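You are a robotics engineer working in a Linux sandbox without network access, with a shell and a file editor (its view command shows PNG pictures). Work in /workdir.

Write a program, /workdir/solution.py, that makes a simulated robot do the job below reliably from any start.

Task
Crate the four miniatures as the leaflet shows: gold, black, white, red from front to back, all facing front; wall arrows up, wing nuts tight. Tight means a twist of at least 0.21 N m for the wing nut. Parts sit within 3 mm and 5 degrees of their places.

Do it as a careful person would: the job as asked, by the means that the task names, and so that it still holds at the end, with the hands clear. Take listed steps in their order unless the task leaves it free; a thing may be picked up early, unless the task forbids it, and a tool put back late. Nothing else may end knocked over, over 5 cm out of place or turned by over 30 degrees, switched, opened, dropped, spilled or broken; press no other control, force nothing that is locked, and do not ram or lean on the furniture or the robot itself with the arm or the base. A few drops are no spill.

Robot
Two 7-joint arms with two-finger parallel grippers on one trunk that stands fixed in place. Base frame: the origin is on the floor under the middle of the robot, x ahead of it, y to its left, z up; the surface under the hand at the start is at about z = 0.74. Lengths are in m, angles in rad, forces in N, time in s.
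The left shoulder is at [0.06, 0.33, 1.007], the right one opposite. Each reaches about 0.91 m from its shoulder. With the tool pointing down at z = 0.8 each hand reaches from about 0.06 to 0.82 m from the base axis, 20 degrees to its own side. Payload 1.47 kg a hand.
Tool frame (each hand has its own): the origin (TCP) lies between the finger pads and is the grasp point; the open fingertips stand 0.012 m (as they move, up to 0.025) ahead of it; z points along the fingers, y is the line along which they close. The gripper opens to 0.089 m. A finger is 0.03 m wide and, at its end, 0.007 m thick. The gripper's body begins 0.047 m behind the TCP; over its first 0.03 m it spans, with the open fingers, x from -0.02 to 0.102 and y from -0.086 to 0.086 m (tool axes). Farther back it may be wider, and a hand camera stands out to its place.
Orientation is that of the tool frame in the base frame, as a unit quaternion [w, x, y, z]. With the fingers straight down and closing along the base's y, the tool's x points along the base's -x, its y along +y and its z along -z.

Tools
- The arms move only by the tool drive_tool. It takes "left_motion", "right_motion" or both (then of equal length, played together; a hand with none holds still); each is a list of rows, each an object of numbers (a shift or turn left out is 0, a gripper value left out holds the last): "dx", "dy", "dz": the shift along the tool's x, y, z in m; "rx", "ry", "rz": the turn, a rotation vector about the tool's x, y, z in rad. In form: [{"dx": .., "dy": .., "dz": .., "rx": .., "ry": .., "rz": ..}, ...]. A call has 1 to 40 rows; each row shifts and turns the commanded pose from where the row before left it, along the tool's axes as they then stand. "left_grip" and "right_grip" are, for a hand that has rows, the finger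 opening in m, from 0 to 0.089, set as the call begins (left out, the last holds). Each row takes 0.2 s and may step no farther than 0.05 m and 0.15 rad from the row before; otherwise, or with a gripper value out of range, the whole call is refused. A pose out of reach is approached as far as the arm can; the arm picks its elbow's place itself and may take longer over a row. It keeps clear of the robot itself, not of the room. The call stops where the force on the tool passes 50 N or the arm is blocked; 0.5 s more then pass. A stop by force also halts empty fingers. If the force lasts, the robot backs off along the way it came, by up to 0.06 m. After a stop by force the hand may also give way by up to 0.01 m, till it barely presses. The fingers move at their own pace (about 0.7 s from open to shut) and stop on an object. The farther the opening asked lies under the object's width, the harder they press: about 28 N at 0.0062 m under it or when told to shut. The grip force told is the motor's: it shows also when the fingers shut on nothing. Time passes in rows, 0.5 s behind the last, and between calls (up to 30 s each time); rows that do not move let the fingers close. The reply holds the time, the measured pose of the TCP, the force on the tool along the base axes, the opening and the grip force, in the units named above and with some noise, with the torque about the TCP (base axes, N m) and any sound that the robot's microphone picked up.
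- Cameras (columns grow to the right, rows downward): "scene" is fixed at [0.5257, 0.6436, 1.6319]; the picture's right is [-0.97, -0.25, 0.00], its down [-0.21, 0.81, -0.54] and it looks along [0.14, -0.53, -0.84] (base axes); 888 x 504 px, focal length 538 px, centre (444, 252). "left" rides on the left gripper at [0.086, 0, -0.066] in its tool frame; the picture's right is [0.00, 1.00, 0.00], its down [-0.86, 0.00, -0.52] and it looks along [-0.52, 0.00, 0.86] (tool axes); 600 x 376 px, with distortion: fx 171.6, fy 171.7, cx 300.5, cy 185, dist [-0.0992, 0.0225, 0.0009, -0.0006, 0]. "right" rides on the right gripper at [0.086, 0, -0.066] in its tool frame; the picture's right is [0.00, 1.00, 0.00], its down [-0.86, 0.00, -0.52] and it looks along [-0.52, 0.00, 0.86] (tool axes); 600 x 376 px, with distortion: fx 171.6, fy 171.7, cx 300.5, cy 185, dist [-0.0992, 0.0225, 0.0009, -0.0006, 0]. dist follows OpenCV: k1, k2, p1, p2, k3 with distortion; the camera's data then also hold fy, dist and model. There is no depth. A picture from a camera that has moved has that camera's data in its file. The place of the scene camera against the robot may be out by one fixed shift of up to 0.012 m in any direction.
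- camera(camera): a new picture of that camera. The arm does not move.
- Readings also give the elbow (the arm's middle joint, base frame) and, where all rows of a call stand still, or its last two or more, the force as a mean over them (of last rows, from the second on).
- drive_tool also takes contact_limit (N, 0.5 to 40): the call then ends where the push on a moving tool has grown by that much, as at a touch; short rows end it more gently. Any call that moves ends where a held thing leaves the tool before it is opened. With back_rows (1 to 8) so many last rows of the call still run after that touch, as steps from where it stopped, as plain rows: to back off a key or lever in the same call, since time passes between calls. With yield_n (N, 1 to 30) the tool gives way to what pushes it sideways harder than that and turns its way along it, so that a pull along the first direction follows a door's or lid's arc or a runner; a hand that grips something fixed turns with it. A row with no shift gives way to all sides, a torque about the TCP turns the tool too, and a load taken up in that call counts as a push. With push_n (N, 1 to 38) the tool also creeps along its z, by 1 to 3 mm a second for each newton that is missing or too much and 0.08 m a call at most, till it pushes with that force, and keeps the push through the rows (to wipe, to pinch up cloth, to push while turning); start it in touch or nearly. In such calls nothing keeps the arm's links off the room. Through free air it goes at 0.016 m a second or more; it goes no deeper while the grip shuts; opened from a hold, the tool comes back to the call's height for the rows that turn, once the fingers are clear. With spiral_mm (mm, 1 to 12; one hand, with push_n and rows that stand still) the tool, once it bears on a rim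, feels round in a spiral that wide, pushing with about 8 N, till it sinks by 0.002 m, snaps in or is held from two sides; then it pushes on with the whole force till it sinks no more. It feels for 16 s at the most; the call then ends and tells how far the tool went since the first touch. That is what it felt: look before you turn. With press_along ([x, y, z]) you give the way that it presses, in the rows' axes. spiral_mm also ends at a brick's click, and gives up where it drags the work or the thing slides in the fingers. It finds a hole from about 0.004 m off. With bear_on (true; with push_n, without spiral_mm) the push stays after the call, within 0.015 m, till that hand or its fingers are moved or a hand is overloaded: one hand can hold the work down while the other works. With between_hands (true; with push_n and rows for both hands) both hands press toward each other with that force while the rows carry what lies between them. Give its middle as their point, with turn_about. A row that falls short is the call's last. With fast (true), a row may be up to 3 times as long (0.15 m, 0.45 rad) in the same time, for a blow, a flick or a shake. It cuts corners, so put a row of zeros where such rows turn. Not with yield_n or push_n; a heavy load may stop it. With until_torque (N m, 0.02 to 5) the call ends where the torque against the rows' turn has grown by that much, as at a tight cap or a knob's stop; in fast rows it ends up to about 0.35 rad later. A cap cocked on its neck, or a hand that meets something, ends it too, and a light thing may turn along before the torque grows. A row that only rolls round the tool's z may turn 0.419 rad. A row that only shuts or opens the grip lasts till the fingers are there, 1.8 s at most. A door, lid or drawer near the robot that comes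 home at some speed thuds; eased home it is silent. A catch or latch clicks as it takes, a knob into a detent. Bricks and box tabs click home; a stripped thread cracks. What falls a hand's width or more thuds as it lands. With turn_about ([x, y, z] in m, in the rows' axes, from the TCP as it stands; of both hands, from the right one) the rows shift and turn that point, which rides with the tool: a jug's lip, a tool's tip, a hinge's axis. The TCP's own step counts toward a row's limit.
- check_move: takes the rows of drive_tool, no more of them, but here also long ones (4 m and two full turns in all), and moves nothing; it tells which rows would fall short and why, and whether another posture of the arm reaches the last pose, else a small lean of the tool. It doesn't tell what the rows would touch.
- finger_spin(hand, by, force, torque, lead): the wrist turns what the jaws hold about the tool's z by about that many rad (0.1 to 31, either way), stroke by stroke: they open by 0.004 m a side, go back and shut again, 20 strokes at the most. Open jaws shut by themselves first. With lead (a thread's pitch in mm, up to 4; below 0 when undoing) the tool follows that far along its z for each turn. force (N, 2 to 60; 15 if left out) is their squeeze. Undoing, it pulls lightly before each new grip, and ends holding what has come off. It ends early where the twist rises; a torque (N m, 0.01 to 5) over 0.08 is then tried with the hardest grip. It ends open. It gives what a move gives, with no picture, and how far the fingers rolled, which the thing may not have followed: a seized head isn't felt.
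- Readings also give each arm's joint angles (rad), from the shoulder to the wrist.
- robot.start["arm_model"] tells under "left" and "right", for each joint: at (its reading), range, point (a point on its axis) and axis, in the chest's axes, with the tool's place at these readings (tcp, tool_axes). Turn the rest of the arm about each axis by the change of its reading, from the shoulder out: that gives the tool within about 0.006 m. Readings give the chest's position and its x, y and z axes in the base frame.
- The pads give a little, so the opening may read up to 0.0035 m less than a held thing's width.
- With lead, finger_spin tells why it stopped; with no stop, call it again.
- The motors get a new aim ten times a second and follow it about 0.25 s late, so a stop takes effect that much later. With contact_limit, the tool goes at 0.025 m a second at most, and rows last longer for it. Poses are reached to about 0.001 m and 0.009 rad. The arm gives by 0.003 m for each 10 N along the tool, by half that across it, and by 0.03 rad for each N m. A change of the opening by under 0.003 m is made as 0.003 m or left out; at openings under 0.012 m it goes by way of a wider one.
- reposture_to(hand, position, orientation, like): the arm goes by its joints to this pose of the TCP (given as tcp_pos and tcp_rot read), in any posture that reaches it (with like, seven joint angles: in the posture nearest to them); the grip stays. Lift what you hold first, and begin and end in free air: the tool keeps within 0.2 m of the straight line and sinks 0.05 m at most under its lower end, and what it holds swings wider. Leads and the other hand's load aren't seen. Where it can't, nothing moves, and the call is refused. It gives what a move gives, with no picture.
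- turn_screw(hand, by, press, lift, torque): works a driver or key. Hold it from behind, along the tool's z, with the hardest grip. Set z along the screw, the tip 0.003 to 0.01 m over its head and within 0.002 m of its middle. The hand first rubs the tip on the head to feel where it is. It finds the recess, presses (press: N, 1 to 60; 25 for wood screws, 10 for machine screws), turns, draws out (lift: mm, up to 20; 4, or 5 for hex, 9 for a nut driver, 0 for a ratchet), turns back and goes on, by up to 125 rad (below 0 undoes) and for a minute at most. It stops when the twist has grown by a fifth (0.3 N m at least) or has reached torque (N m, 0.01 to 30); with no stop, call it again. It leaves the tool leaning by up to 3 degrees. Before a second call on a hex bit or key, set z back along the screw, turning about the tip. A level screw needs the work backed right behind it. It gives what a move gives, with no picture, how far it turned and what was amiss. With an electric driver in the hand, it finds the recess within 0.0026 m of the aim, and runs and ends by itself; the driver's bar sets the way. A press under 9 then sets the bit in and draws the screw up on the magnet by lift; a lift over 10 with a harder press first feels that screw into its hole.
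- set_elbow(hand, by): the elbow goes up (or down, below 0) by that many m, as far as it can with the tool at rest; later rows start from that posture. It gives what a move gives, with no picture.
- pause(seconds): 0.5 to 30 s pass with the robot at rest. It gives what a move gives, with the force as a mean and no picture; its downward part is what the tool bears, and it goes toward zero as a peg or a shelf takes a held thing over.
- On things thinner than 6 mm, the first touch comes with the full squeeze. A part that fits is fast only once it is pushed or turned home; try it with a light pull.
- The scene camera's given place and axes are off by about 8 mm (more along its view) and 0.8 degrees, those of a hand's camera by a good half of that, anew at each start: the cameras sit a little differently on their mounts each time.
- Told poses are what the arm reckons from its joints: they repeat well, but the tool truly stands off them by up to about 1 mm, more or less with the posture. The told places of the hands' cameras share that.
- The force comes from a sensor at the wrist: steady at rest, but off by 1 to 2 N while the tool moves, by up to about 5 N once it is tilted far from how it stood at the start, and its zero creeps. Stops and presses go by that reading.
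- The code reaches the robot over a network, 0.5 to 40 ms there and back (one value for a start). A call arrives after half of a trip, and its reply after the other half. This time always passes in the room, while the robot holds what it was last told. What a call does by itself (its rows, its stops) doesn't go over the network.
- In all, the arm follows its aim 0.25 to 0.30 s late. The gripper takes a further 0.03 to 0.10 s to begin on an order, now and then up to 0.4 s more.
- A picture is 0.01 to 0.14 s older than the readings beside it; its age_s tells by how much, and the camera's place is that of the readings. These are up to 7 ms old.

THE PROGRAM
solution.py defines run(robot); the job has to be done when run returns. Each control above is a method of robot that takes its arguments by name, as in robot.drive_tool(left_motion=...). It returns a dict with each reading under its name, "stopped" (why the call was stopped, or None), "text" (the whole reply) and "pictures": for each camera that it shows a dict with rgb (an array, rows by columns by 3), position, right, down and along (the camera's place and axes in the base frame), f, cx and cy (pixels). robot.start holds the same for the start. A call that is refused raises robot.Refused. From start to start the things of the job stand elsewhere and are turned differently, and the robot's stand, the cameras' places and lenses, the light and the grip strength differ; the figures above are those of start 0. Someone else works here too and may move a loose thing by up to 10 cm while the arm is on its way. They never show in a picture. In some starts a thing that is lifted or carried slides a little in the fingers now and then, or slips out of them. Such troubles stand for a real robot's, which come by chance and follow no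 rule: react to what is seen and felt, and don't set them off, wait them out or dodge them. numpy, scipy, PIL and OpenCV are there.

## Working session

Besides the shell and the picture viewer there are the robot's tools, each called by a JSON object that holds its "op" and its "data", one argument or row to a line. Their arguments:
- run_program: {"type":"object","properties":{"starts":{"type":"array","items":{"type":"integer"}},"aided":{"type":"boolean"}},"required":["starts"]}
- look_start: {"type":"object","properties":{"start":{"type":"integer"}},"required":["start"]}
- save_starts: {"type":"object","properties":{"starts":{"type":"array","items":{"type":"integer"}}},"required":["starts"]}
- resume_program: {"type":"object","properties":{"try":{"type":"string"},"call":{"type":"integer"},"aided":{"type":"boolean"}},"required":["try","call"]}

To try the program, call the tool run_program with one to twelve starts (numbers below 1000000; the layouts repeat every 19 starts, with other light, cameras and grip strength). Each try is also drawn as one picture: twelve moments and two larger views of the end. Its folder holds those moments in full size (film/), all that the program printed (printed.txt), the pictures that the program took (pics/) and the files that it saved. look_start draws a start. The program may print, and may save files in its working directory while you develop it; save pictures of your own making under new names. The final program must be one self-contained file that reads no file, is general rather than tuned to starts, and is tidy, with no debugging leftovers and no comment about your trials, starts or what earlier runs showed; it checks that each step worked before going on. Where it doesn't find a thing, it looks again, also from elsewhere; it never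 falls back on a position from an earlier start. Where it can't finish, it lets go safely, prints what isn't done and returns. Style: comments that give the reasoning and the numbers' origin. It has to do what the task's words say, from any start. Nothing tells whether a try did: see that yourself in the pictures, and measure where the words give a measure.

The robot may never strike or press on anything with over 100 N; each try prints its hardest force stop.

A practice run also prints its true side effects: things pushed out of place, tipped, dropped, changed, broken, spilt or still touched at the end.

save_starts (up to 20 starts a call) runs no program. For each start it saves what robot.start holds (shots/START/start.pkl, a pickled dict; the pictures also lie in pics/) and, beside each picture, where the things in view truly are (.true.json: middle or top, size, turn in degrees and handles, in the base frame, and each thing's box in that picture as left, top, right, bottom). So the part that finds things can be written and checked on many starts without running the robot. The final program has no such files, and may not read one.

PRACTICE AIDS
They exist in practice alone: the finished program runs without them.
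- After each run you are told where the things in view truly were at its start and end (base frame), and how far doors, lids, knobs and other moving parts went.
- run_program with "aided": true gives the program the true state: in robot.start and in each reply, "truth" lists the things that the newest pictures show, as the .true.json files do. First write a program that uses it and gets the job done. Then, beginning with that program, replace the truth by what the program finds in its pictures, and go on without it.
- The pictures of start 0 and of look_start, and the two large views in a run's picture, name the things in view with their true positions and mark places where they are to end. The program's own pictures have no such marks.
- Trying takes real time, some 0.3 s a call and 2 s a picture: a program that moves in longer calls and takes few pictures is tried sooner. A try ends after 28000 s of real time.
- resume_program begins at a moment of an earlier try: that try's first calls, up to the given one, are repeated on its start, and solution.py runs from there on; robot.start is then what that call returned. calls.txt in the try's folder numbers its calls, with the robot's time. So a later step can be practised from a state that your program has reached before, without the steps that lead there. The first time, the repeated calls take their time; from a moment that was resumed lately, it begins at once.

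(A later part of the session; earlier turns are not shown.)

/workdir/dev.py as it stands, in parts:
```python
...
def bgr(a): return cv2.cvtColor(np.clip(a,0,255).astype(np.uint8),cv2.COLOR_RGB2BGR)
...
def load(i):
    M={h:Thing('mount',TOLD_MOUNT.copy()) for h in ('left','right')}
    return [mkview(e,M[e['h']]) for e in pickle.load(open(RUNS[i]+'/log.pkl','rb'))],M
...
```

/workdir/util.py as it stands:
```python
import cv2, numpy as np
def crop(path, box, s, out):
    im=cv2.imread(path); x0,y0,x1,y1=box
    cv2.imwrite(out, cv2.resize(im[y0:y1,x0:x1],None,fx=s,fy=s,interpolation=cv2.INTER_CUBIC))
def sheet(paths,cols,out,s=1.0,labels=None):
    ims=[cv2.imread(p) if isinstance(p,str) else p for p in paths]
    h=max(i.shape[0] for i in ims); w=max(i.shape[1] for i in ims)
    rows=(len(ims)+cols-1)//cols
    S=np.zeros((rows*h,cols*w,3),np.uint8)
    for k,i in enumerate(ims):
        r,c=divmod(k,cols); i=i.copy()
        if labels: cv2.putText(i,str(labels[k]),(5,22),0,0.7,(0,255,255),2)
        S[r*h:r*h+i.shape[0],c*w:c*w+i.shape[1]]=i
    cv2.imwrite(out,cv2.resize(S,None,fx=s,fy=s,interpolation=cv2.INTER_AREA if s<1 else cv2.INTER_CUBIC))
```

{"op": "run_program", "data": {
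  "starts": [12,0,9,3]
}}

```text
start 12: the program ran to its end; ended at 838 s after 504 calls; force stops 0; side effects: none; picture: runs/015_start12/film.png
truly, at the start (base frame, m): gold framed miniature middle [0.567, 0.17, 0.794], turned -90.0 degrees; crate wall middle [0.647, 0.335, 0.805], turned -90.0 degrees; black framed miniature middle [0.407, 0.17, 0.794], turned -90.0 degrees; crate wall middle [0.567, 0.335, 0.805], turned -90.0 degrees; white framed miniature middle [0.647, 0.17, 0.794], turned -90.0 degrees; crate wall middle [0.487, 0.335, 0.805], turned -90.0 degrees; red framed miniature middle [0.487, 0.17, 0.794], turned -90.0 degrees; crate wall middle [0.407, 0.335, 0.805], turned -90.0 degrees; black foam comb middle [0.442, -0.15, 0.762], turned -90.0 degrees; blue foam comb middle [0.607, -0.15, 0.761], turned -90.0 degrees; lid batten middle [0.449, -0.015, 0.755], turned 0.0 degrees; black foam comb middle [0.442, -0.208, 0.762], turned -90.0 degrees; blue foam comb middle [0.607, -0.208, 0.761], turned -90.0 degrees; lid batten middle [0.397, -0.015, 0.755], turned 0.0 degrees; crate lid middle [0.587, -0.345, 0.763], turned -90.0 degrees; wing nut middle [0.456, -0.365, 0.756], turned 10.0 degrees
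truly, at the end (base frame, m): crate wall middle [0.508, -0.015, 0.827], turned -90.0 degrees; crate wall middle [0.585, 0.062, 0.827], turned -180.0 degrees; crate wall middle [0.585, -0.091, 0.827], turned -180.0 degrees; lid batten middle [0.585, -0.095, 0.895], turned -90.0 degrees; lid batten middle [0.585, 0.066, 0.895], turned -90.0 degrees; crate lid middle [0.586, -0.015, 0.897], turned -90.0 degrees; wing nut middle [0.458, -0.365, 0.755], turned 10.0 degrees; wing nut middle [0.424, -0.308, 0.755], turned -66.0 degrees; wing nut middle [0.531, -0.46, 0.747], turned -156.0 degrees; wing nut middle [0.427, -0.42, 0.758], turned 0.0 degrees

start 0: the program ran to its end; ended at 789 s after 549 calls; force stops 0; side effects: crate wall3 is still touched; picture: runs/015_start0/film.png
truly, at the start (base frame, m): gold framed miniature middle [0.617, 0.22, 0.794], turned -90.0 degrees; crate wall middle [0.697, 0.385, 0.805], turned -90.0 degrees; black framed miniature middle [0.457, 0.22, 0.794], turned -90.0 degrees; crate wall middle [0.617, 0.385, 0.805], turned -90.0 degrees; white framed miniature middle [0.697, 0.22, 0.794], turned -90.0 degrees; crate wall middle [0.537, 0.385, 0.805], turned -90.0 degrees; red framed miniature middle [0.537, 0.22, 0.794], turned -90.0 degrees; crate wall middle [0.457, 0.385, 0.805], turned -90.0 degrees; black foam comb middle [0.492, -0.1, 0.762], turned -90.0 degrees; blue foam comb middle [0.657, -0.1, 0.761], turned -90.0 degrees; lid batten middle [0.499, 0.035, 0.755], turned 0.0 degrees; black foam comb middle [0.428, -0.275, 0.762], turned -7.0 degrees; blue foam comb middle [0.657, -0.158, 0.761], turned -90.0 degrees; lid batten middle [0.408, 0.026, 0.754], turned 14.0 degrees; crate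 lid middle [0.656, -0.368, 0.763], turned 90.0 degrees; wing nut middle [0.599, -0.244, 0.756], turned 169.0 degrees
truly, at the end (base frame, m): gold framed miniature middle [0.537, 0.032, 0.826], turned -93.0 degrees; crate wall middle [0.697, 0.385, 0.805], turned -90.0 degrees; black framed miniature middle [0.569, 0.031, 0.826], turned -93.0 degrees; crate wall middle [0.617, 0.385, 0.805], turned -90.0 degrees; white framed miniature middle [0.601, 0.029, 0.826], turned -93.0 degrees; crate wall middle [0.537, 0.385, 0.805], turned -90.0 degrees; red framed miniature middle [0.633, 0.026, 0.826], turned -93.0 degrees; crate wall middle [0.659, 0.034, 0.945], turned -92.0 degrees; black foam comb middle [0.587, 0.069, 0.784], turned -93.0 degrees; blue foam comb middle [0.588, 0.07, 0.869], turned -94.0 degrees; lid batten middle [0.437, -0.204, 0.755], turned 0.0 degrees; black foam comb middle [0.583, -0.011, 0.784], turned -93.0 degrees; blue foam comb middle [0.583, -0.008, 0.869], turned -92.0 degrees; lid batten middle [0.407, 0.026, 0.754], turned 14.0 degrees; crate lid middle [0.656, -0.368, 0.763], turned 90.0 degrees; wing nut middle [0.601, -0.245, 0.755], turned 169.0 degrees

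start 9: the program ran to its end; ended at 756 s after 496 calls; force stops 0; side effects: crate wall3 is still touched; picture: runs/015_start9/film.png
truly, at the start (base frame, m): gold framed miniature middle [0.667, 0.27, 0.794], turned -90.0 degrees; crate wall middle [0.747, 0.435, 0.805], turned -90.0 degrees; black framed miniature middle [0.507, 0.27, 0.794], turned -90.0 degrees; crate wall middle [0.667, 0.435, 0.805], turned -90.0 degrees; white framed miniature middle [0.747, 0.27, 0.794], turned -90.0 degrees; crate wall middle [0.587, 0.435, 0.805], turned -90.0 degrees; red framed miniature middle [0.587, 0.27, 0.794], turned -90.0 degrees; crate wall middle [0.507, 0.435, 0.805], turned -90.0 degrees; black foam comb middle [0.542, -0.05, 0.762], turned -90.0 degrees; blue foam comb middle [0.707, -0.05, 0.761], turned -90.0 degrees; lid batten middle [0.54, 0.101, 0.755], turned 166.0 degrees; black foam comb middle [0.542, -0.108, 0.762], turned -90.0 degrees; blue foam comb middle [0.501, -0.321, 0.761], turned 17.0 degrees; lid batten middle [0.475, 0.075, 0.755], turned -1.0 degrees; crate lid middle [0.782, -0.266, 0.763], turned -149.0 degrees; wing nut middle [0.575, -0.176, 0.756], turned 94.0 degrees
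truly, at the end (base frame, m): gold framed miniature middle [0.53, 0.083, 0.826], turned -96.0 degrees; crate wall middle [0.747, 0.435, 0.805], turned -90.0 degrees; black framed miniature middle [0.562, 0.081, 0.826], turned -96.0 degrees; crate wall middle [0.667, 0.435, 0.805], turned -90.0 degrees; white framed miniature middle [0.594, 0.078, 0.826], turned -96.0 degrees; crate wall middle [0.587, 0.435, 0.805], turned -90.0 degrees; red framed miniature middle [0.625, 0.074, 0.826], turned -95.0 degrees; crate wall middle [0.651, 0.076, 0.945], turned -93.0 degrees; black foam comb middle [0.573, 0.037, 0.784], turned -96.0 degrees; blue foam comb middle [0.581, 0.11, 0.869], turned -95.0 degrees; lid batten middle [0.628, -0.114, 0.755], turned 90.0 degrees; black foam comb middle [0.581, 0.118, 0.784], turned -96.0 degrees; blue foam comb middle [0.574, 0.042, 0.869], turned 84.0 degrees; lid batten middle [0.488, -0.155, 0.755], turned 0.0 degrees; crate lid middle [0.782, -0.266, 0.763], turned -149.0 degrees; wing nut middle [0.575, -0.174, 0.755], turned 94.0 degrees

start 3: the program ran to its end; ended at 851 s after 532 calls; force stops 0; side effects: none; picture: runs/015_start3/film.png
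truly, at the start (base frame, m): gold framed miniature middle [0.467, 0.17, 0.794], turned -90.0 degrees; crate wall middle [0.547, 0.335, 0.805], turned -90.0 degrees; black framed miniature middle [0.307, 0.17, 0.794], turned -90.0 degrees; crate wall middle [0.467, 0.335, 0.805], turned -90.0 degrees; white framed miniature middle [0.547, 0.17, 0.794], turned -90.0 degrees; crate wall middle [0.387, 0.335, 0.805], turned -90.0 degrees; red framed miniature middle [0.387, 0.17, 0.794], turned -90.0 degrees; crate wall middle [0.307, 0.335, 0.805], turned -90.0 degrees; black foam comb middle [0.342, -0.15, 0.762], turned -90.0 degrees; blue foam comb middle [0.507, -0.15, 0.761], turned -90.0 degrees; lid batten middle [0.349, -0.015, 0.755], turned 0.0 degrees; black foam comb middle [0.265, -0.362, 0.762], turned -166.0 degrees; blue foam comb middle [0.507, -0.208, 0.761], turned -90.0 degrees; lid batten middle [0.297, -0.015, 0.755], turned 0.0 degrees; crate lid middle [0.487, -0.345, 0.763], turned -90.0 degrees; wing nut middle [0.431, -0.471, 0.747], turned -83.0 degrees
truly, at the end (base frame, m): crate wall middle [0.409, -0.014, 0.827], turned -90.0 degrees; crate wall middle [0.485, -0.091, 0.827], turned 180.0 degrees; lid batten middle [0.485, -0.095, 0.895], turned -90.0 degrees; lid batten middle [0.485, 0.066, 0.895], turned -90.0 degrees; crate lid middle [0.486, -0.015, 0.897], turned -90.0 degrees; wing nut middle [0.431, -0.471, 0.747], turned -83.0 degrees; wing nut middle [0.327, -0.32, 0.758], turned 0.0 degrees; wing nut middle [0.361, -0.389, 0.755], turned -55.0 degrees; wing nut middle [0.388, -0.49, 0.747], turned -66.0 degrees
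```

```bash
cd /workdir; for s in 12 3; do echo == $s; grep -e PLACED -e tries -e ASIDE -e "go fail" -e "watch False" runs/015_start$s/log.txt | cut -c1-130 | awk '/tries 1/{next}{print}'; done; for s in 0 9; do echo == $s; sed -n '/PULL/,$p' runs/015_start$s/log.txt | cut -c1-200 | head -42; done
```

```text
== 12
 116.7 cpu 23.0    PLACED black comb off 0.6 mm 1.2 deg [585.09  25.06 782.16]
 160.7 cpu 25.0    PLACED black comb off 1.4 mm 1.6 deg [585.08 -54.01 781.76]
 207.7 cpu 26.8    PLACED miniature off 1.6 mm 0.5 deg [633.09 -13.73 826.17]
 257.8 cpu 28.7    PLACED miniature off 0.5 mm 0.3 deg [602.01 -12.81 825.43]
 305.3 cpu 30.7    PLACED miniature off 0.4 mm 1.0 deg [569.87 -13.09 824.78]
 359.0 cpu 32.6    PLACED miniature off 1.1 mm 0.4 deg [538.76 -12.56 824.74]
 406.7 cpu 34.5    PLACED blue comb off 0.9 mm 1.0 deg [585.18  25.97 867.87]
 462.9 cpu 36.4    tries 2
 462.9 cpu 36.9    PLACED blue comb off 4.6 mm 0.8 deg [585.09 -50.27 867.87]
 462.9 cpu 37.3 ASIDE batten right cost 0.0 from [448.91 -14.56 753.56] to [ 467.11 -174.31  747.63]
 549.8 cpu 39.5    PLACED wall off 0.8 mm 0.4 deg [661.49 -12.42 825.11]
 603.9 cpu 41.4    PLACED wall off 1.4 mm 0.5 deg [586.2  -89.16 825.65]
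 659.0 cpu 43.0    PLACED wall off 1.1 mm 0.8 deg [585.75  62.92 825.44]
 705.3 cpu 44.6    PLACED wall off 0.5 mm 0.9 deg [509.8  -12.85 825.23]
 746.9 cpu 46.4    PLACED lid off 1.3 mm 0.4 deg [585.66 -14.31 896.68]
 793.0 cpu 48.1    PLACED batten off 0.6 mm 2.9 deg [585.34  65.46 893.32]
 833.2 cpu 49.7    PLACED batten off 1.4 mm 4.9 deg [585.72 -94.84 893.09]
== 3
  80.0 cpu 19.9    watch False [-0.11  0.34  0.29]
  99.6 cpu 20.6    PLACED black comb off 3.3 mm 1.6 deg [486.13  23.69 785.41]
 121.8 cpu 22.9    watch False [-0.1   0.42  0.29]
 140.5 cpu 23.6    PLACED black comb off 4.2 mm 0.8 deg [483.84 -56.01 786.27]
 190.5 cpu 25.3    PLACED miniature off 0.8 mm 1.5 deg [532.29 -14.22 825.05]
 236.8 cpu 27.4    PLACED miniature off 0.6 mm 1.0 deg [501.11 -14.08 824.64]
 288.2 cpu 29.5    PLACED miniature off 0.5 mm 0.8 deg [469.37 -14.28 824.51]
 345.9 cpu 31.5    tries 2
 345.9 cpu 32.0    PLACED miniature off 0.4 mm 1.1 deg [437.11 -14.22 824.75]
 420.1 cpu 35.1    tries 4
 420.1 cpu 35.6    PLACED blue comb off 4.4 mm 1.4 deg [485.06  28.42 867.05]
 465.7 cpu 37.7    PLACED blue comb off 2.5 mm 1.7 deg [484.24 -53.63 867.38]
 465.7 cpu 38.1 ASIDE batten right cost 0.0 from [349.11 -15.39 753.32] to [ 467.13 -175.5   748.01]
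 557.2 cpu 40.1    PLACED wall off 1.1 mm 0.7 deg [561.93 -15.31 825.44]
 607.4 cpu 41.8    PLACED wall off 1.1 mm 0.4 deg [484.75 -90.61 824.63]
 662.0 cpu 43.5    PLACED wall off 0.5 mm 0.3 deg [484.99  60.62 825.39]
 715.3 cpu 45.3    PLACED wall off 1.1 mm 0.4 deg [408.93 -15.4  824.86]
 755.4 cpu 47.1    PLACED lid off 1.1 mm 0.4 deg [485.33 -15.97 896.34]
 800.6 cpu 48.7    PLACED batten off 0.7 mm 1.3 deg [485.84  64.78 892.96]
 845.4 cpu 50.3    PLACED batten off 0.9 mm 0.5 deg [485.12 -95.54 892.45]
== 0
 560.5 cpu 41.3 PULL 0.06
 560.5 cpu 41.5 ASIDE batten right cost 0.0 from [498.98  35.03 753.42] to [ 437.2  -205.13  747.56]
 570.9 cpu 41.6    confirm 0.84 158 [-0.26 -0.29 -0.26  0.06 -0.04 -1.3 ] views [98]
 576.4 cpu 41.6    down [-0.32 -0.32  0.4  -3.03  0.53 -2.21] [ 0.3 -0.3 -0.7] None q3 0.02
 577.4 cpu 41.6    shut 18.0 [ 0.3 -0.3 -0.2] 28.1
 592.0 cpu 41.7    stop [ 0.05  0.18 -0.91] [0.3 0.3 0.4]
 592.0 cpu 41.7    lowered [ 0.05  0.18 -0.91] [0.3 0.3 0.4] q3 -0.07
 592.9 cpu 41.7    open [ 0.5 -0.1 -0.6]
 602.9 cpu 42.0    crate 0.79 714 [ 0.73  0.23  0.54 -0.87 -1.23 -1.78] views [99] []
 608.3 cpu 42.0    down [-0.23  0.18  0.5   2.92  1.97 -5.45] [ 0.3 -0.3 -0.7] None q3 -0.02
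 609.5 cpu 42.0    shut 20.2 [ 1.1  0.3 -0.7] 27.8
 613.7 cpu 42.0    dragged (np.float64(-0.06), 0, 0) [-0.06 -0.   -0.  ] [ 5.7 -1.  -0.7] [-0.02 -0.12 -0.45] 0.0209 None
 619.8 cpu 42.1    crate 0.48 1046 [  0.93  -1.77   0.66  -1.19  -1.02 -11.58] views [100] []
 619.8 cpu 42.4 MOVE wall None left cost 0.0 lean 0 open 0.019 0.019 8 10 from [456.98 384.53 803.22]
 629.3 cpu 42.5    confirm 0.88 102 [-0.7   0.17 -0.18 -1.95 -0.15 -2.97] views [101]
 634.6 cpu 42.5    down [ 0.6  -0.35  0.44 -2.16 -2.14  1.15] [ 0.7 -0.3 -0.6] None q3 -0.02
 635.6 cpu 42.5    shut 4.7 [ 0.5 -0.4 -0.4] 26.8
 647.7 cpu 42.5    watch True [-0.08 -0.19  0.05]
 647.7 cpu 42.8    crate 0.51 2348 [  2.11  -0.02  -0.23   1.42   1.31 -10.28] views [102, 103] [array([-0.51, -0.48,  0.72, -1.79,  2.67,  0.63])]
 647.7 cpu 43.0     wall 0.78 215 [-0.87 -0.27  1.13 -2.79 -0.78  1.5 ]
 650.3 cpu 43.2    crate 0.57 1816 [-0.24 -0.15  0.68 -1.26  0.78  4.61] views [104, 105] [array([ 0.24, -1.72,  3.55,  3.74,  6.4 , -0.34])]
 650.3 cpu 43.4     wall 0.64 304 [-1.08 -0.71 -0.12 -2.9  -7.58  8.76]
 660.3 cpu 43.5    stop [ 0.63  0.61 99.5 ] [ 0.1 -0.5  0.2]
 660.3 cpu 43.5    lowered [ 0.63  0.61 99.5 ] [ 0.1 -0.5  0.2] q3 0.03
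 662.8 cpu 43.7    crate 0.55 1818 [-0.44  0.14 -0.47 -1.5  -0.99  0.86] views [106, 107] [array([-0.41, -0.41,  1.54,  2.54,  4.92, -0.75])]
 662.8 cpu 43.9     wall 0.66 290 [-0.46 -0.31  0.7   1.48 21.57 16.31]
 666.7 cpu 43.9    stop [ -0.63  -0.04 103.16] [0.6 0.  1.5]
 666.7 cpu 43.9    lowered [ -0.63  -0.04 103.16] [0.6 0.  1.5] q3 0.04
 669.0 cpu 44.2    crate 0.56 1815 [-0.71  0.35 -0.3   1.31  1.04  1.24] views [108, 109] [array([-0.66, -0.6 ,  1.06,  2.18,  3.85, -2.42])]
 669.0 cpu 44.4     wall 0.66 297 [-1.36 -0.02 -0.01  8.23 22.45 19.13]
 672.8 cpu 44.4    stop [  0.04  -0.66 102.66] [-0.3 -0.6  1.1]
 672.8 cpu 44.4    lowered [  0.04  -0.66 102.66] [-0.3 -0.6  1.1] q3 0.04
 675.1 cpu 44.7    crate 0.55 1770 [ 0.46 -0.17  0.23  0.38 -0.66 -0.37] views [110, 111] [array([-0.48, -0.28,  0.82,  1.51,  2.37, -3.27])]
 675.1 cpu 44.9     wall 0.68 283 [-1.3   0.22 -0.17  9.88 21.5  18.05]
 683.6 cpu 44.9    stop [ -0.1    0.02 101.92] [ 0.1 -0.5  1.1]
 683.6 cpu 44.9    lowered [ -0.1    0.02 101.92] [ 0.1 -0.5  1.1] q3 0.05
 686.0 cpu 45.1    crate 0.55 1782 [ 0.31  0.05  0.21 -0.49  0.09  0.17] views [112, 113] [array([-0.31, -0.19,  0.87,  1.51,  3.28, -4.67])]
 686.0 cpu 45.3     wall 0.68 285 [-1.31  0.48  0.18 12.77 21.01 18.14]
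 694.4 cpu 45.3    stop [ -0.14  -1.   102.74] [ 0.6 -0.3  0.4]
 694.4 cpu 45.3    lowered [ -0.14  -1.   102.74] [ 0.6 -0.3  0.4] q3 0.05
 696.8 cpu 45.6    crate 0.54 1774 [ 0.4  -0.32  0.35  0.5  -0.75 -3.73] views [114, 115] [array([-0.57, -0.46,  0.56, -0.41,  2.54, -1.1 ])]
 696.8 cpu 45.8     wall 0.69 279 [-1.04  0.89  0.35 14.01 21.18 15.32]
== 9
 504.3 cpu 36.6 PULL 0.12
 504.3 cpu 36.8 ASIDE batten right cost 0.0 from [475.16  76.21 754.06] to [ 487.26 -153.73  747.8 ]
 515.7 cpu 36.9    confirm 0.87 158 [-0.39  0.65 -0.32 -0.01 -0.22 -0.89] views [82]
 521.0 cpu 36.9    down [ 0.64  0.41  0.67 -0.24  1.47  1.29] [-0.3 -0.2  0.2] None q3 0.03
 522.0 cpu 36.9    shut 17.9 [-0.3 -0.2  0.1] 28.1
 535.9 cpu 36.9    stop [ 0.26  0.6  -0.33] [-0.1 -0.4  0.5]
 535.9 cpu 36.9    lowered [ 0.26  0.6  -0.33] [-0.1 -0.4  0.5] q3 0.02
 536.9 cpu 36.9    open [-0.4 -0.3  0. ]
 540.4 cpu 37.4 ASIDE batten right cost 0.0 from [540.46 102.35 754.08] to [ 627.25 -113.72  747.81]
 546.2 cpu 37.5    confirm 0.83 158 [-1.36  0.79 -0.93 -0.02 -0.21  1.82] views [83]
 551.5 cpu 37.5    down [ 0.19  0.04 -0.11 -2.07 -2.5   1.19] [-0.2  0.1  0.3] None q3 0.03
 552.5 cpu 37.5    shut 17.9 [-0.2  0.   0.3] 28.3
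 568.2 cpu 37.5    stop [ 0.    0.41 -0.85] [-0.2  0.2  0.9]
 568.2 cpu 37.5    lowered [ 0.    0.41 -0.85] [-0.2  0.2  0.9] q3 -0.00
 569.1 cpu 37.5    open [-0.3  0.   0.4]
 581.4 cpu 37.9    crate 0.77 725 [ 0.48 -0.37  1.52 -1.68  0.46  0.04] views [84] []
 587.0 cpu 37.9    down [ 0.05  0.2   0.2  -1.3   0.06 -1.  ] [-0.4 -0.7  1.1] None q3 0.02
 588.1 cpu 37.9    shut 20.0 [ 0.1 -1.1  1. ] 27.9
 595.3 cpu 37.9    dragged (-0.12, 0, 0) [-0.12  0.   -0.  ] [ 4.4 -0.3  0.7] [ 0.16 -0.15 -0.45] 0.0212 None
 601.0 cpu 38.2    crate 0.41 1153 [ -0.95  -4.4   -0.52   0.33   0.59 -52.55] views [85] []
 601.0 cpu 38.4 MOVE wall None left cost 0.0 lean 0 open 0.019 0.019 8 9 from [507.65 435.09 804.47]
 607.9 cpu 38.4    confirm 0.79 136 [-1.23 -0.28 -0.06 -0.49 -0.54 -0.04] views [86]
 613.2 cpu 38.4    down [-0.13  0.01  0.28 -2.09  0.6  -0.59] [-0.2 -0.6  0.8] None q3 0.01
 614.2 cpu 38.4    shut 5.2 [-0.2 -0.6  1. ] 27.1
 625.1 cpu 38.5    watch True [-0.08 -0.19  0.05]
 625.1 cpu 38.8    crate 0.49 1994 [  2.82  -1.37   0.33  -0.91   3.08 -10.3 ] views [87, 88] [array([ 0.49, -0.89,  1.29, -2.29,  5.36,  6.5 ])]
 625.1 cpu 38.9     wall 0.81 247 [-1.12  0.36  1.68 -0.04 11.68 -6.69]
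 627.8 cpu 39.2    crate 0.48 1889 [ 0.51 -0.4  -0.12 -0.31 -1.92 -4.63] views [89, 90] [array([ 0.13, -0.34,  1.74, -0.6 ,  6.76,  0.61])]
 627.8 cpu 39.4     wall 0.74 337 [-1.46  0.02 -1.12 -0.71  9.72 -5.22]
 633.0 cpu 39.4    stop [ 0.86  0.29 97.86] [0.  0.2 1.3]
 633.0 cpu 39.4    lowered [ 0.86  0.29 97.86] [0.  0.2 1.3] q3 0.04
 635.5 cpu 39.7    crate 0.49 1894 [ 0.25 -0.08 -0.3   1.08 -0.79 -5.56] views [91, 92] [array([ 0.02,  0.3 ,  1.06,  1.51,  4.91, -0.72])]
 635.5 cpu 39.9     wall 0.77 323 [-0.83  0.01 -0.09  0.64  9.77 -0.97]
 645.2 cpu 39.9    stop [-0.78  0.17 98.21] [ 0.2 -0.4  2.2]
 645.2 cpu 39.9    lowered [-0.78  0.17 98.21] [ 0.2 -0.4  2.2] q3 0.04
 647.8 cpu 40.1    crate 0.49 1860 [-0.51 -0.24 -0.9   0.27 -0.06 -5.2 ] views [93, 94] [array([-0.89,  0.16,  0.38,  2.79,  6.57, -3.81])]
 647.8 cpu 40.3     wall 0.79 321 [-1.23 -0.74 -0.28 -3.44 10.89  3.87]
 653.4 cpu 40.4    stop [ -0.35   0.09 104.95] [-0.1 -0.1  1.2]
 653.4 cpu 40.4    lowered [ -0.35   0.09 104.95] [-0.1 -0.1  1.2] q3 0.06
 655.7 cpu 40.6    crate 0.52 1834 [ 0.4  -0.46 -0.32  1.37 -1.15 -8.54] views [95, 96] [array([ -1.1 ,   1.45,  -1.03,   4.94,   2.35, -11.64])]
 655.7 cpu 40.8     wall 0.79 329 [ 0.12 -1.28  0.69 -6.03  4.17 11.3 ]
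 659.0 cpu 40.8    stop [ -0.39  -0.19 105.99] [-0.1  0.  -0.3]
```

```bash
cd /workdir; sed -n '/SAVED 5/,/SAVED 7/p' runs/015_start3/log.txt | cut -c1-150 | sed 's/views.*//' ; echo;  sed -n '/SAVED 6/,/SAVED 7/p' runs/015_start12/log.txt | cut -c1-150| sed 's/\[array.*//'; sed -n '/SAVED 5/,/SAVED 7/p' runs/015_start9/log.txt | grep -e tries -e PLACED;  sed -n '/SAVED 5/,/SAVED 7/p' runs/015_start0/log.txt | grep -e tries -e PLACED
```

```text
 345.9 cpu 32.0 SAVED 5
 345.9 cpu 32.2 MOVE blue comb None right cost 0.0 lean 0 open 0.040 0.040 11 6 from [ 507.18 -150.84  760.09]
 355.8 cpu 32.3    confirm 0.89 124 [-0.83  0.51 -0.48  0.08 -0.13  0.13] 
 361.1 cpu 32.3    down [ 0.57  0.51  0.28 -0.14  0.62 -2.61] [ 0.1  0.5 -0.3] None q3 0.22
 362.1 cpu 32.3    shut 16.4 [-0.5 -0.2  2.1] 28.3
 373.3 cpu 32.3    watch True [-0.14  0.08  0.03]
 373.3 cpu 32.6    crate 0.74 2497 [-0.11 -1.58 -0.   -0.25 -3.16 -0.89] 
 373.3 cpu 32.8     blue comb 0.43 298 [-0.75 -0.18 -3.78  7.46  6.1   1.57]
 377.0 cpu 33.1    crate 0.74 2283 [ 0.02  0.24  0.71  0.37  0.01 -0.08] 
 377.0 cpu 33.4     blue comb 0.56 297 [ -3.75  -1.04  -1.27   6.55  16.14 -17.22]
 385.0 cpu 33.4    stop [ 0.51  0.95 15.94] [ 0.1 -0.2  1.3]
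 385.0 cpu 33.4    lowered [ 0.51  0.95 15.94] [ 0.1 -0.2  1.3] q3 0.01
 387.3 cpu 33.7    crate 0.74 2269 [ 0.14  0.11 -0.33 -0.09 -0.57  0.47] 
 387.3 cpu 33.9     blue comb 0.61 298 [ -3.7   -1.45  -1.84   5.6   20.17 -26.35]
 390.5 cpu 33.9    stop [-0.16  0.04 16.5 ] [-0.1 -0.1  1.6]
 390.5 cpu 33.9    lowered [-0.16  0.04 16.5 ] [-0.1 -0.1  1.6] q3 0.01
 392.9 cpu 34.2    crate 0.74 2277 [ 0.1  -0.05  0.24  0.54  0.3  -0.95] 
 392.9 cpu 34.5     blue comb 0.61 300 [ -2.75  -2.53  -2.2    8.97  19.73 -29.41]
 401.0 cpu 34.5    stop [ 0.35 -0.58 15.54] [-0.1  0.1  1.4]
 401.0 cpu 34.5    lowered [ 0.35 -0.58 15.54] [-0.1  0.1  1.4] q3 0.01
 403.3 cpu 34.8    crate 0.75 2282 [-0.31 -0.07  0.02 -0.18 -0.71  0.01] 
 403.3 cpu 35.1     blue comb 0.68 298 [ -1.03  -4.14  -3.65  15.08   9.63 -11.12]
 415.6 cpu 35.1    stop [ 0.01  0.22 -0.56] [ 0.  -0.6  1.6]
 415.6 cpu 35.1    lowered [ 0.01  0.22 -0.56] [ 0.  -0.6  1.6] q3 0.01
 416.5 cpu 35.1    open [ 0.3  0.6 -0.2]
 420.1 cpu 35.1    tries 4
 420.1 cpu 35.4    crate 0.74 2581 [ 0.12 -0.19 -0.44  0.37  0.76 -0.42] 
 420.1 cpu 35.6     blue comb 0.87 280 [  0.44  44.14 107.84 -22.49   2.17  10.94]
 420.1 cpu 35.6    PLACED blue comb off 4.4 mm 1.4 deg [485.06  28.42 867.05]
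 420.1 cpu 35.7 SAVED 6
 420.1 cpu 35.8 MOVE blue comb None right cost 0.0 lean 0 open 0.040 0.040 11 6 from [ 507.16 -208.86  760.2 ]
 428.0 cpu 35.9    confirm 0.91 124 [-0.92  0.5  -0.51 -0.37 -0.16  0.56] 
 433.5 cpu 35.9    down [ 0.33  0.05  0.31  0.3   0.59 -1.63] [ 0.   0.3 -0.1] None q3 -0.12
 434.5 cpu 35.9    shut 16.4 [-0.7  0.   2.3] 27.9
 446.0 cpu 36.0    watch True [-0.14  0.08  0.03]
 446.0 cpu 36.3    crate 0.77 2350 [ 0.43 -0.29 -0.03 -1.89 -0.39  1.59] 
 446.0 cpu 36.6     blue comb 0.51 287 [-0.64 -0.49 -1.17  2.53  5.08 16.49]
 449.0 cpu 36.9    crate 0.77 2124 [-0.29  0.41  0.16  1.57 -1.21  0.65] 
 449.0 cpu 37.1     blue comb 0.50 307 [-0.74 -1.73 -0.54  8.86  7.78 23.  ]
 461.3 cpu 37.2    stop [0.63 0.48 0.45] [-0.3 -0.4  1.1]
 461.3 cpu 37.2    lowered [0.63 0.48 0.45] [-0.3 -0.4  1.1] q3 0.05
 462.2 cpu 37.2    open [-0.3  0.5 -0.1]
 465.7 cpu 37.2    tries 1
 465.7 cpu 37.5    crate 0.77 2477 [ 0.07 -0.31  0.25  0.85  1.07 -1.51] 
 465.7 cpu 37.7     blue comb 0.88 302 [ -0.39 -37.83 108.09 -21.16   2.54 -19.76]
 465.7 cpu 37.7    PLACED blue comb off 2.5 mm 1.7 deg [484.24 -53.63 867.38]
 465.7 cpu 37.7 SAVED 7

 406.7 cpu 34.5 SAVED 6
 406.7 cpu 34.5 MOVE blue comb None right cost 0.0 lean 0 open 0.040 0.040 11 6 from [ 607.12 -207.76  759.69]
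 416.7 cpu 34.6    confirm 0.86 133 [-0.21  0.08 -0.02 -0.1  -0.01 -1.41] views [69]
 422.1 cpu 34.6    down [ 0.77 -0.13 -0.02 -3.52 -0.36 -3.71] [-0.2 -0.6  0.1] None q3 0.01
 423.1 cpu 34.6    shut 16.8 [-0.2 -0.5  1.3] 24.1
 435.2 cpu 34.7    watch True [-0.14  0.08  0.03]
 435.2 cpu 35.0    crate 0.73 2343 [-0.18 -0.21 -0.43 -1.39  0.12  1.52] views [70, 71] 
 435.2 cpu 35.2     blue comb 0.50 284 [-1.19 -1.32 -1.22  4.94 -0.31  9.4 ]
 439.2 cpu 35.5    crate 0.74 2097 [-0.17 -0.07  0.03  0.42 -0.48 -1.24] views [72, 73] 
 439.2 cpu 35.8     blue comb 0.56 299 [ -2.81  -1.86   0.51   4.61   7.6  -10.62]
 442.9 cpu 35.8    stop [ 0.1   0.26 15.19] [-0.3  0.1  1.6]
 442.9 cpu 35.8    lowered [ 0.1   0.26 15.19] [-0.3  0.1  1.6] q3 0.02
 445.2 cpu 36.1    crate 0.74 2101 [ 0.33  0.2   0.13  0.87 -0.04 -0.06] views [74, 75] 
 445.2 cpu 36.3     blue comb 0.69 311 [-0.86 -3.84 -1.24 13.83  3.31 -4.83]
 457.9 cpu 36.4    stop [-0.1  -0.36 -1.07] [-0.3 -0.2  1.1]
 457.9 cpu 36.4    lowered [-0.1  -0.36 -1.07] [-0.3 -0.2  1.1] q3 0.02
 459.1 cpu 36.4    open [-0.5 -0.2  0.3]
 462.9 cpu 36.4    tries 2
 462.9 cpu 36.7    crate 0.73 2431 [-0.23 -0.06  0.11  0.79 -0.22  0.85] views [76, 77] 
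 462.9 cpu 36.9     blue comb 0.85 315 [  0.27 -35.26 108.42  11.93   3.3    5.81]
 462.9 cpu 36.9    PLACED blue comb off 4.6 mm 0.8 deg [585.09 -50.27 867.87]
 462.9 cpu 36.9 SAVED 7
 432.4 cpu 32.2    tries 3
 432.4 cpu 32.7    PLACED blue comb off 4.9 mm 0.5 deg [686.46 120.85 868.12]
 504.3 cpu 36.0    tries 4
 504.3 cpu 36.6    PLACED blue comb off 4.8 mm 0.8 deg [685.14  50.54 867.1 ]
 486.6 cpu 37.3    tries 10
 486.6 cpu 37.8    PLACED blue comb off 2.0 mm 1.1 deg [636.55  76.33 866.97]
 560.5 cpu 40.8    tries 4
 560.5 cpu 41.3    PLACED blue comb off 3.3 mm 1.9 deg [635.74  -2.18 866.71]
```

```bash
cd /workdir; cat > t17.py <<'E'
# show views of a run: python t17.py RUNDIR n[:x0,y0,x1,y1] ...
from dev import *
d=sys.argv[1]; ims=[]
for n in sys.argv[2:]:
    n,*b=n.split(':'); e=pickle.load(open('%s/views/%03d.pkl'%(d,int(n)),'rb')); im=bgr(e['rgb'])
    if b: x0,y0,x1,y1=map(int,b[0].split(',')); im=cv2.resize(im[y0:y1,x0:x1],None,fx=600/(x1-x0),fy=600/(x1-x0),interpolation=cv2.INTER_CUBIC)
    ims.append(im)
sheet(ims,2,'v/a.png',1,[a.split(':')[0] for a in sys.argv[2:]])
E
python t17.py runs/015_start12 72:170,60,430,280 73 69:170,20,430,240 77
```

```text
(no output)
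```

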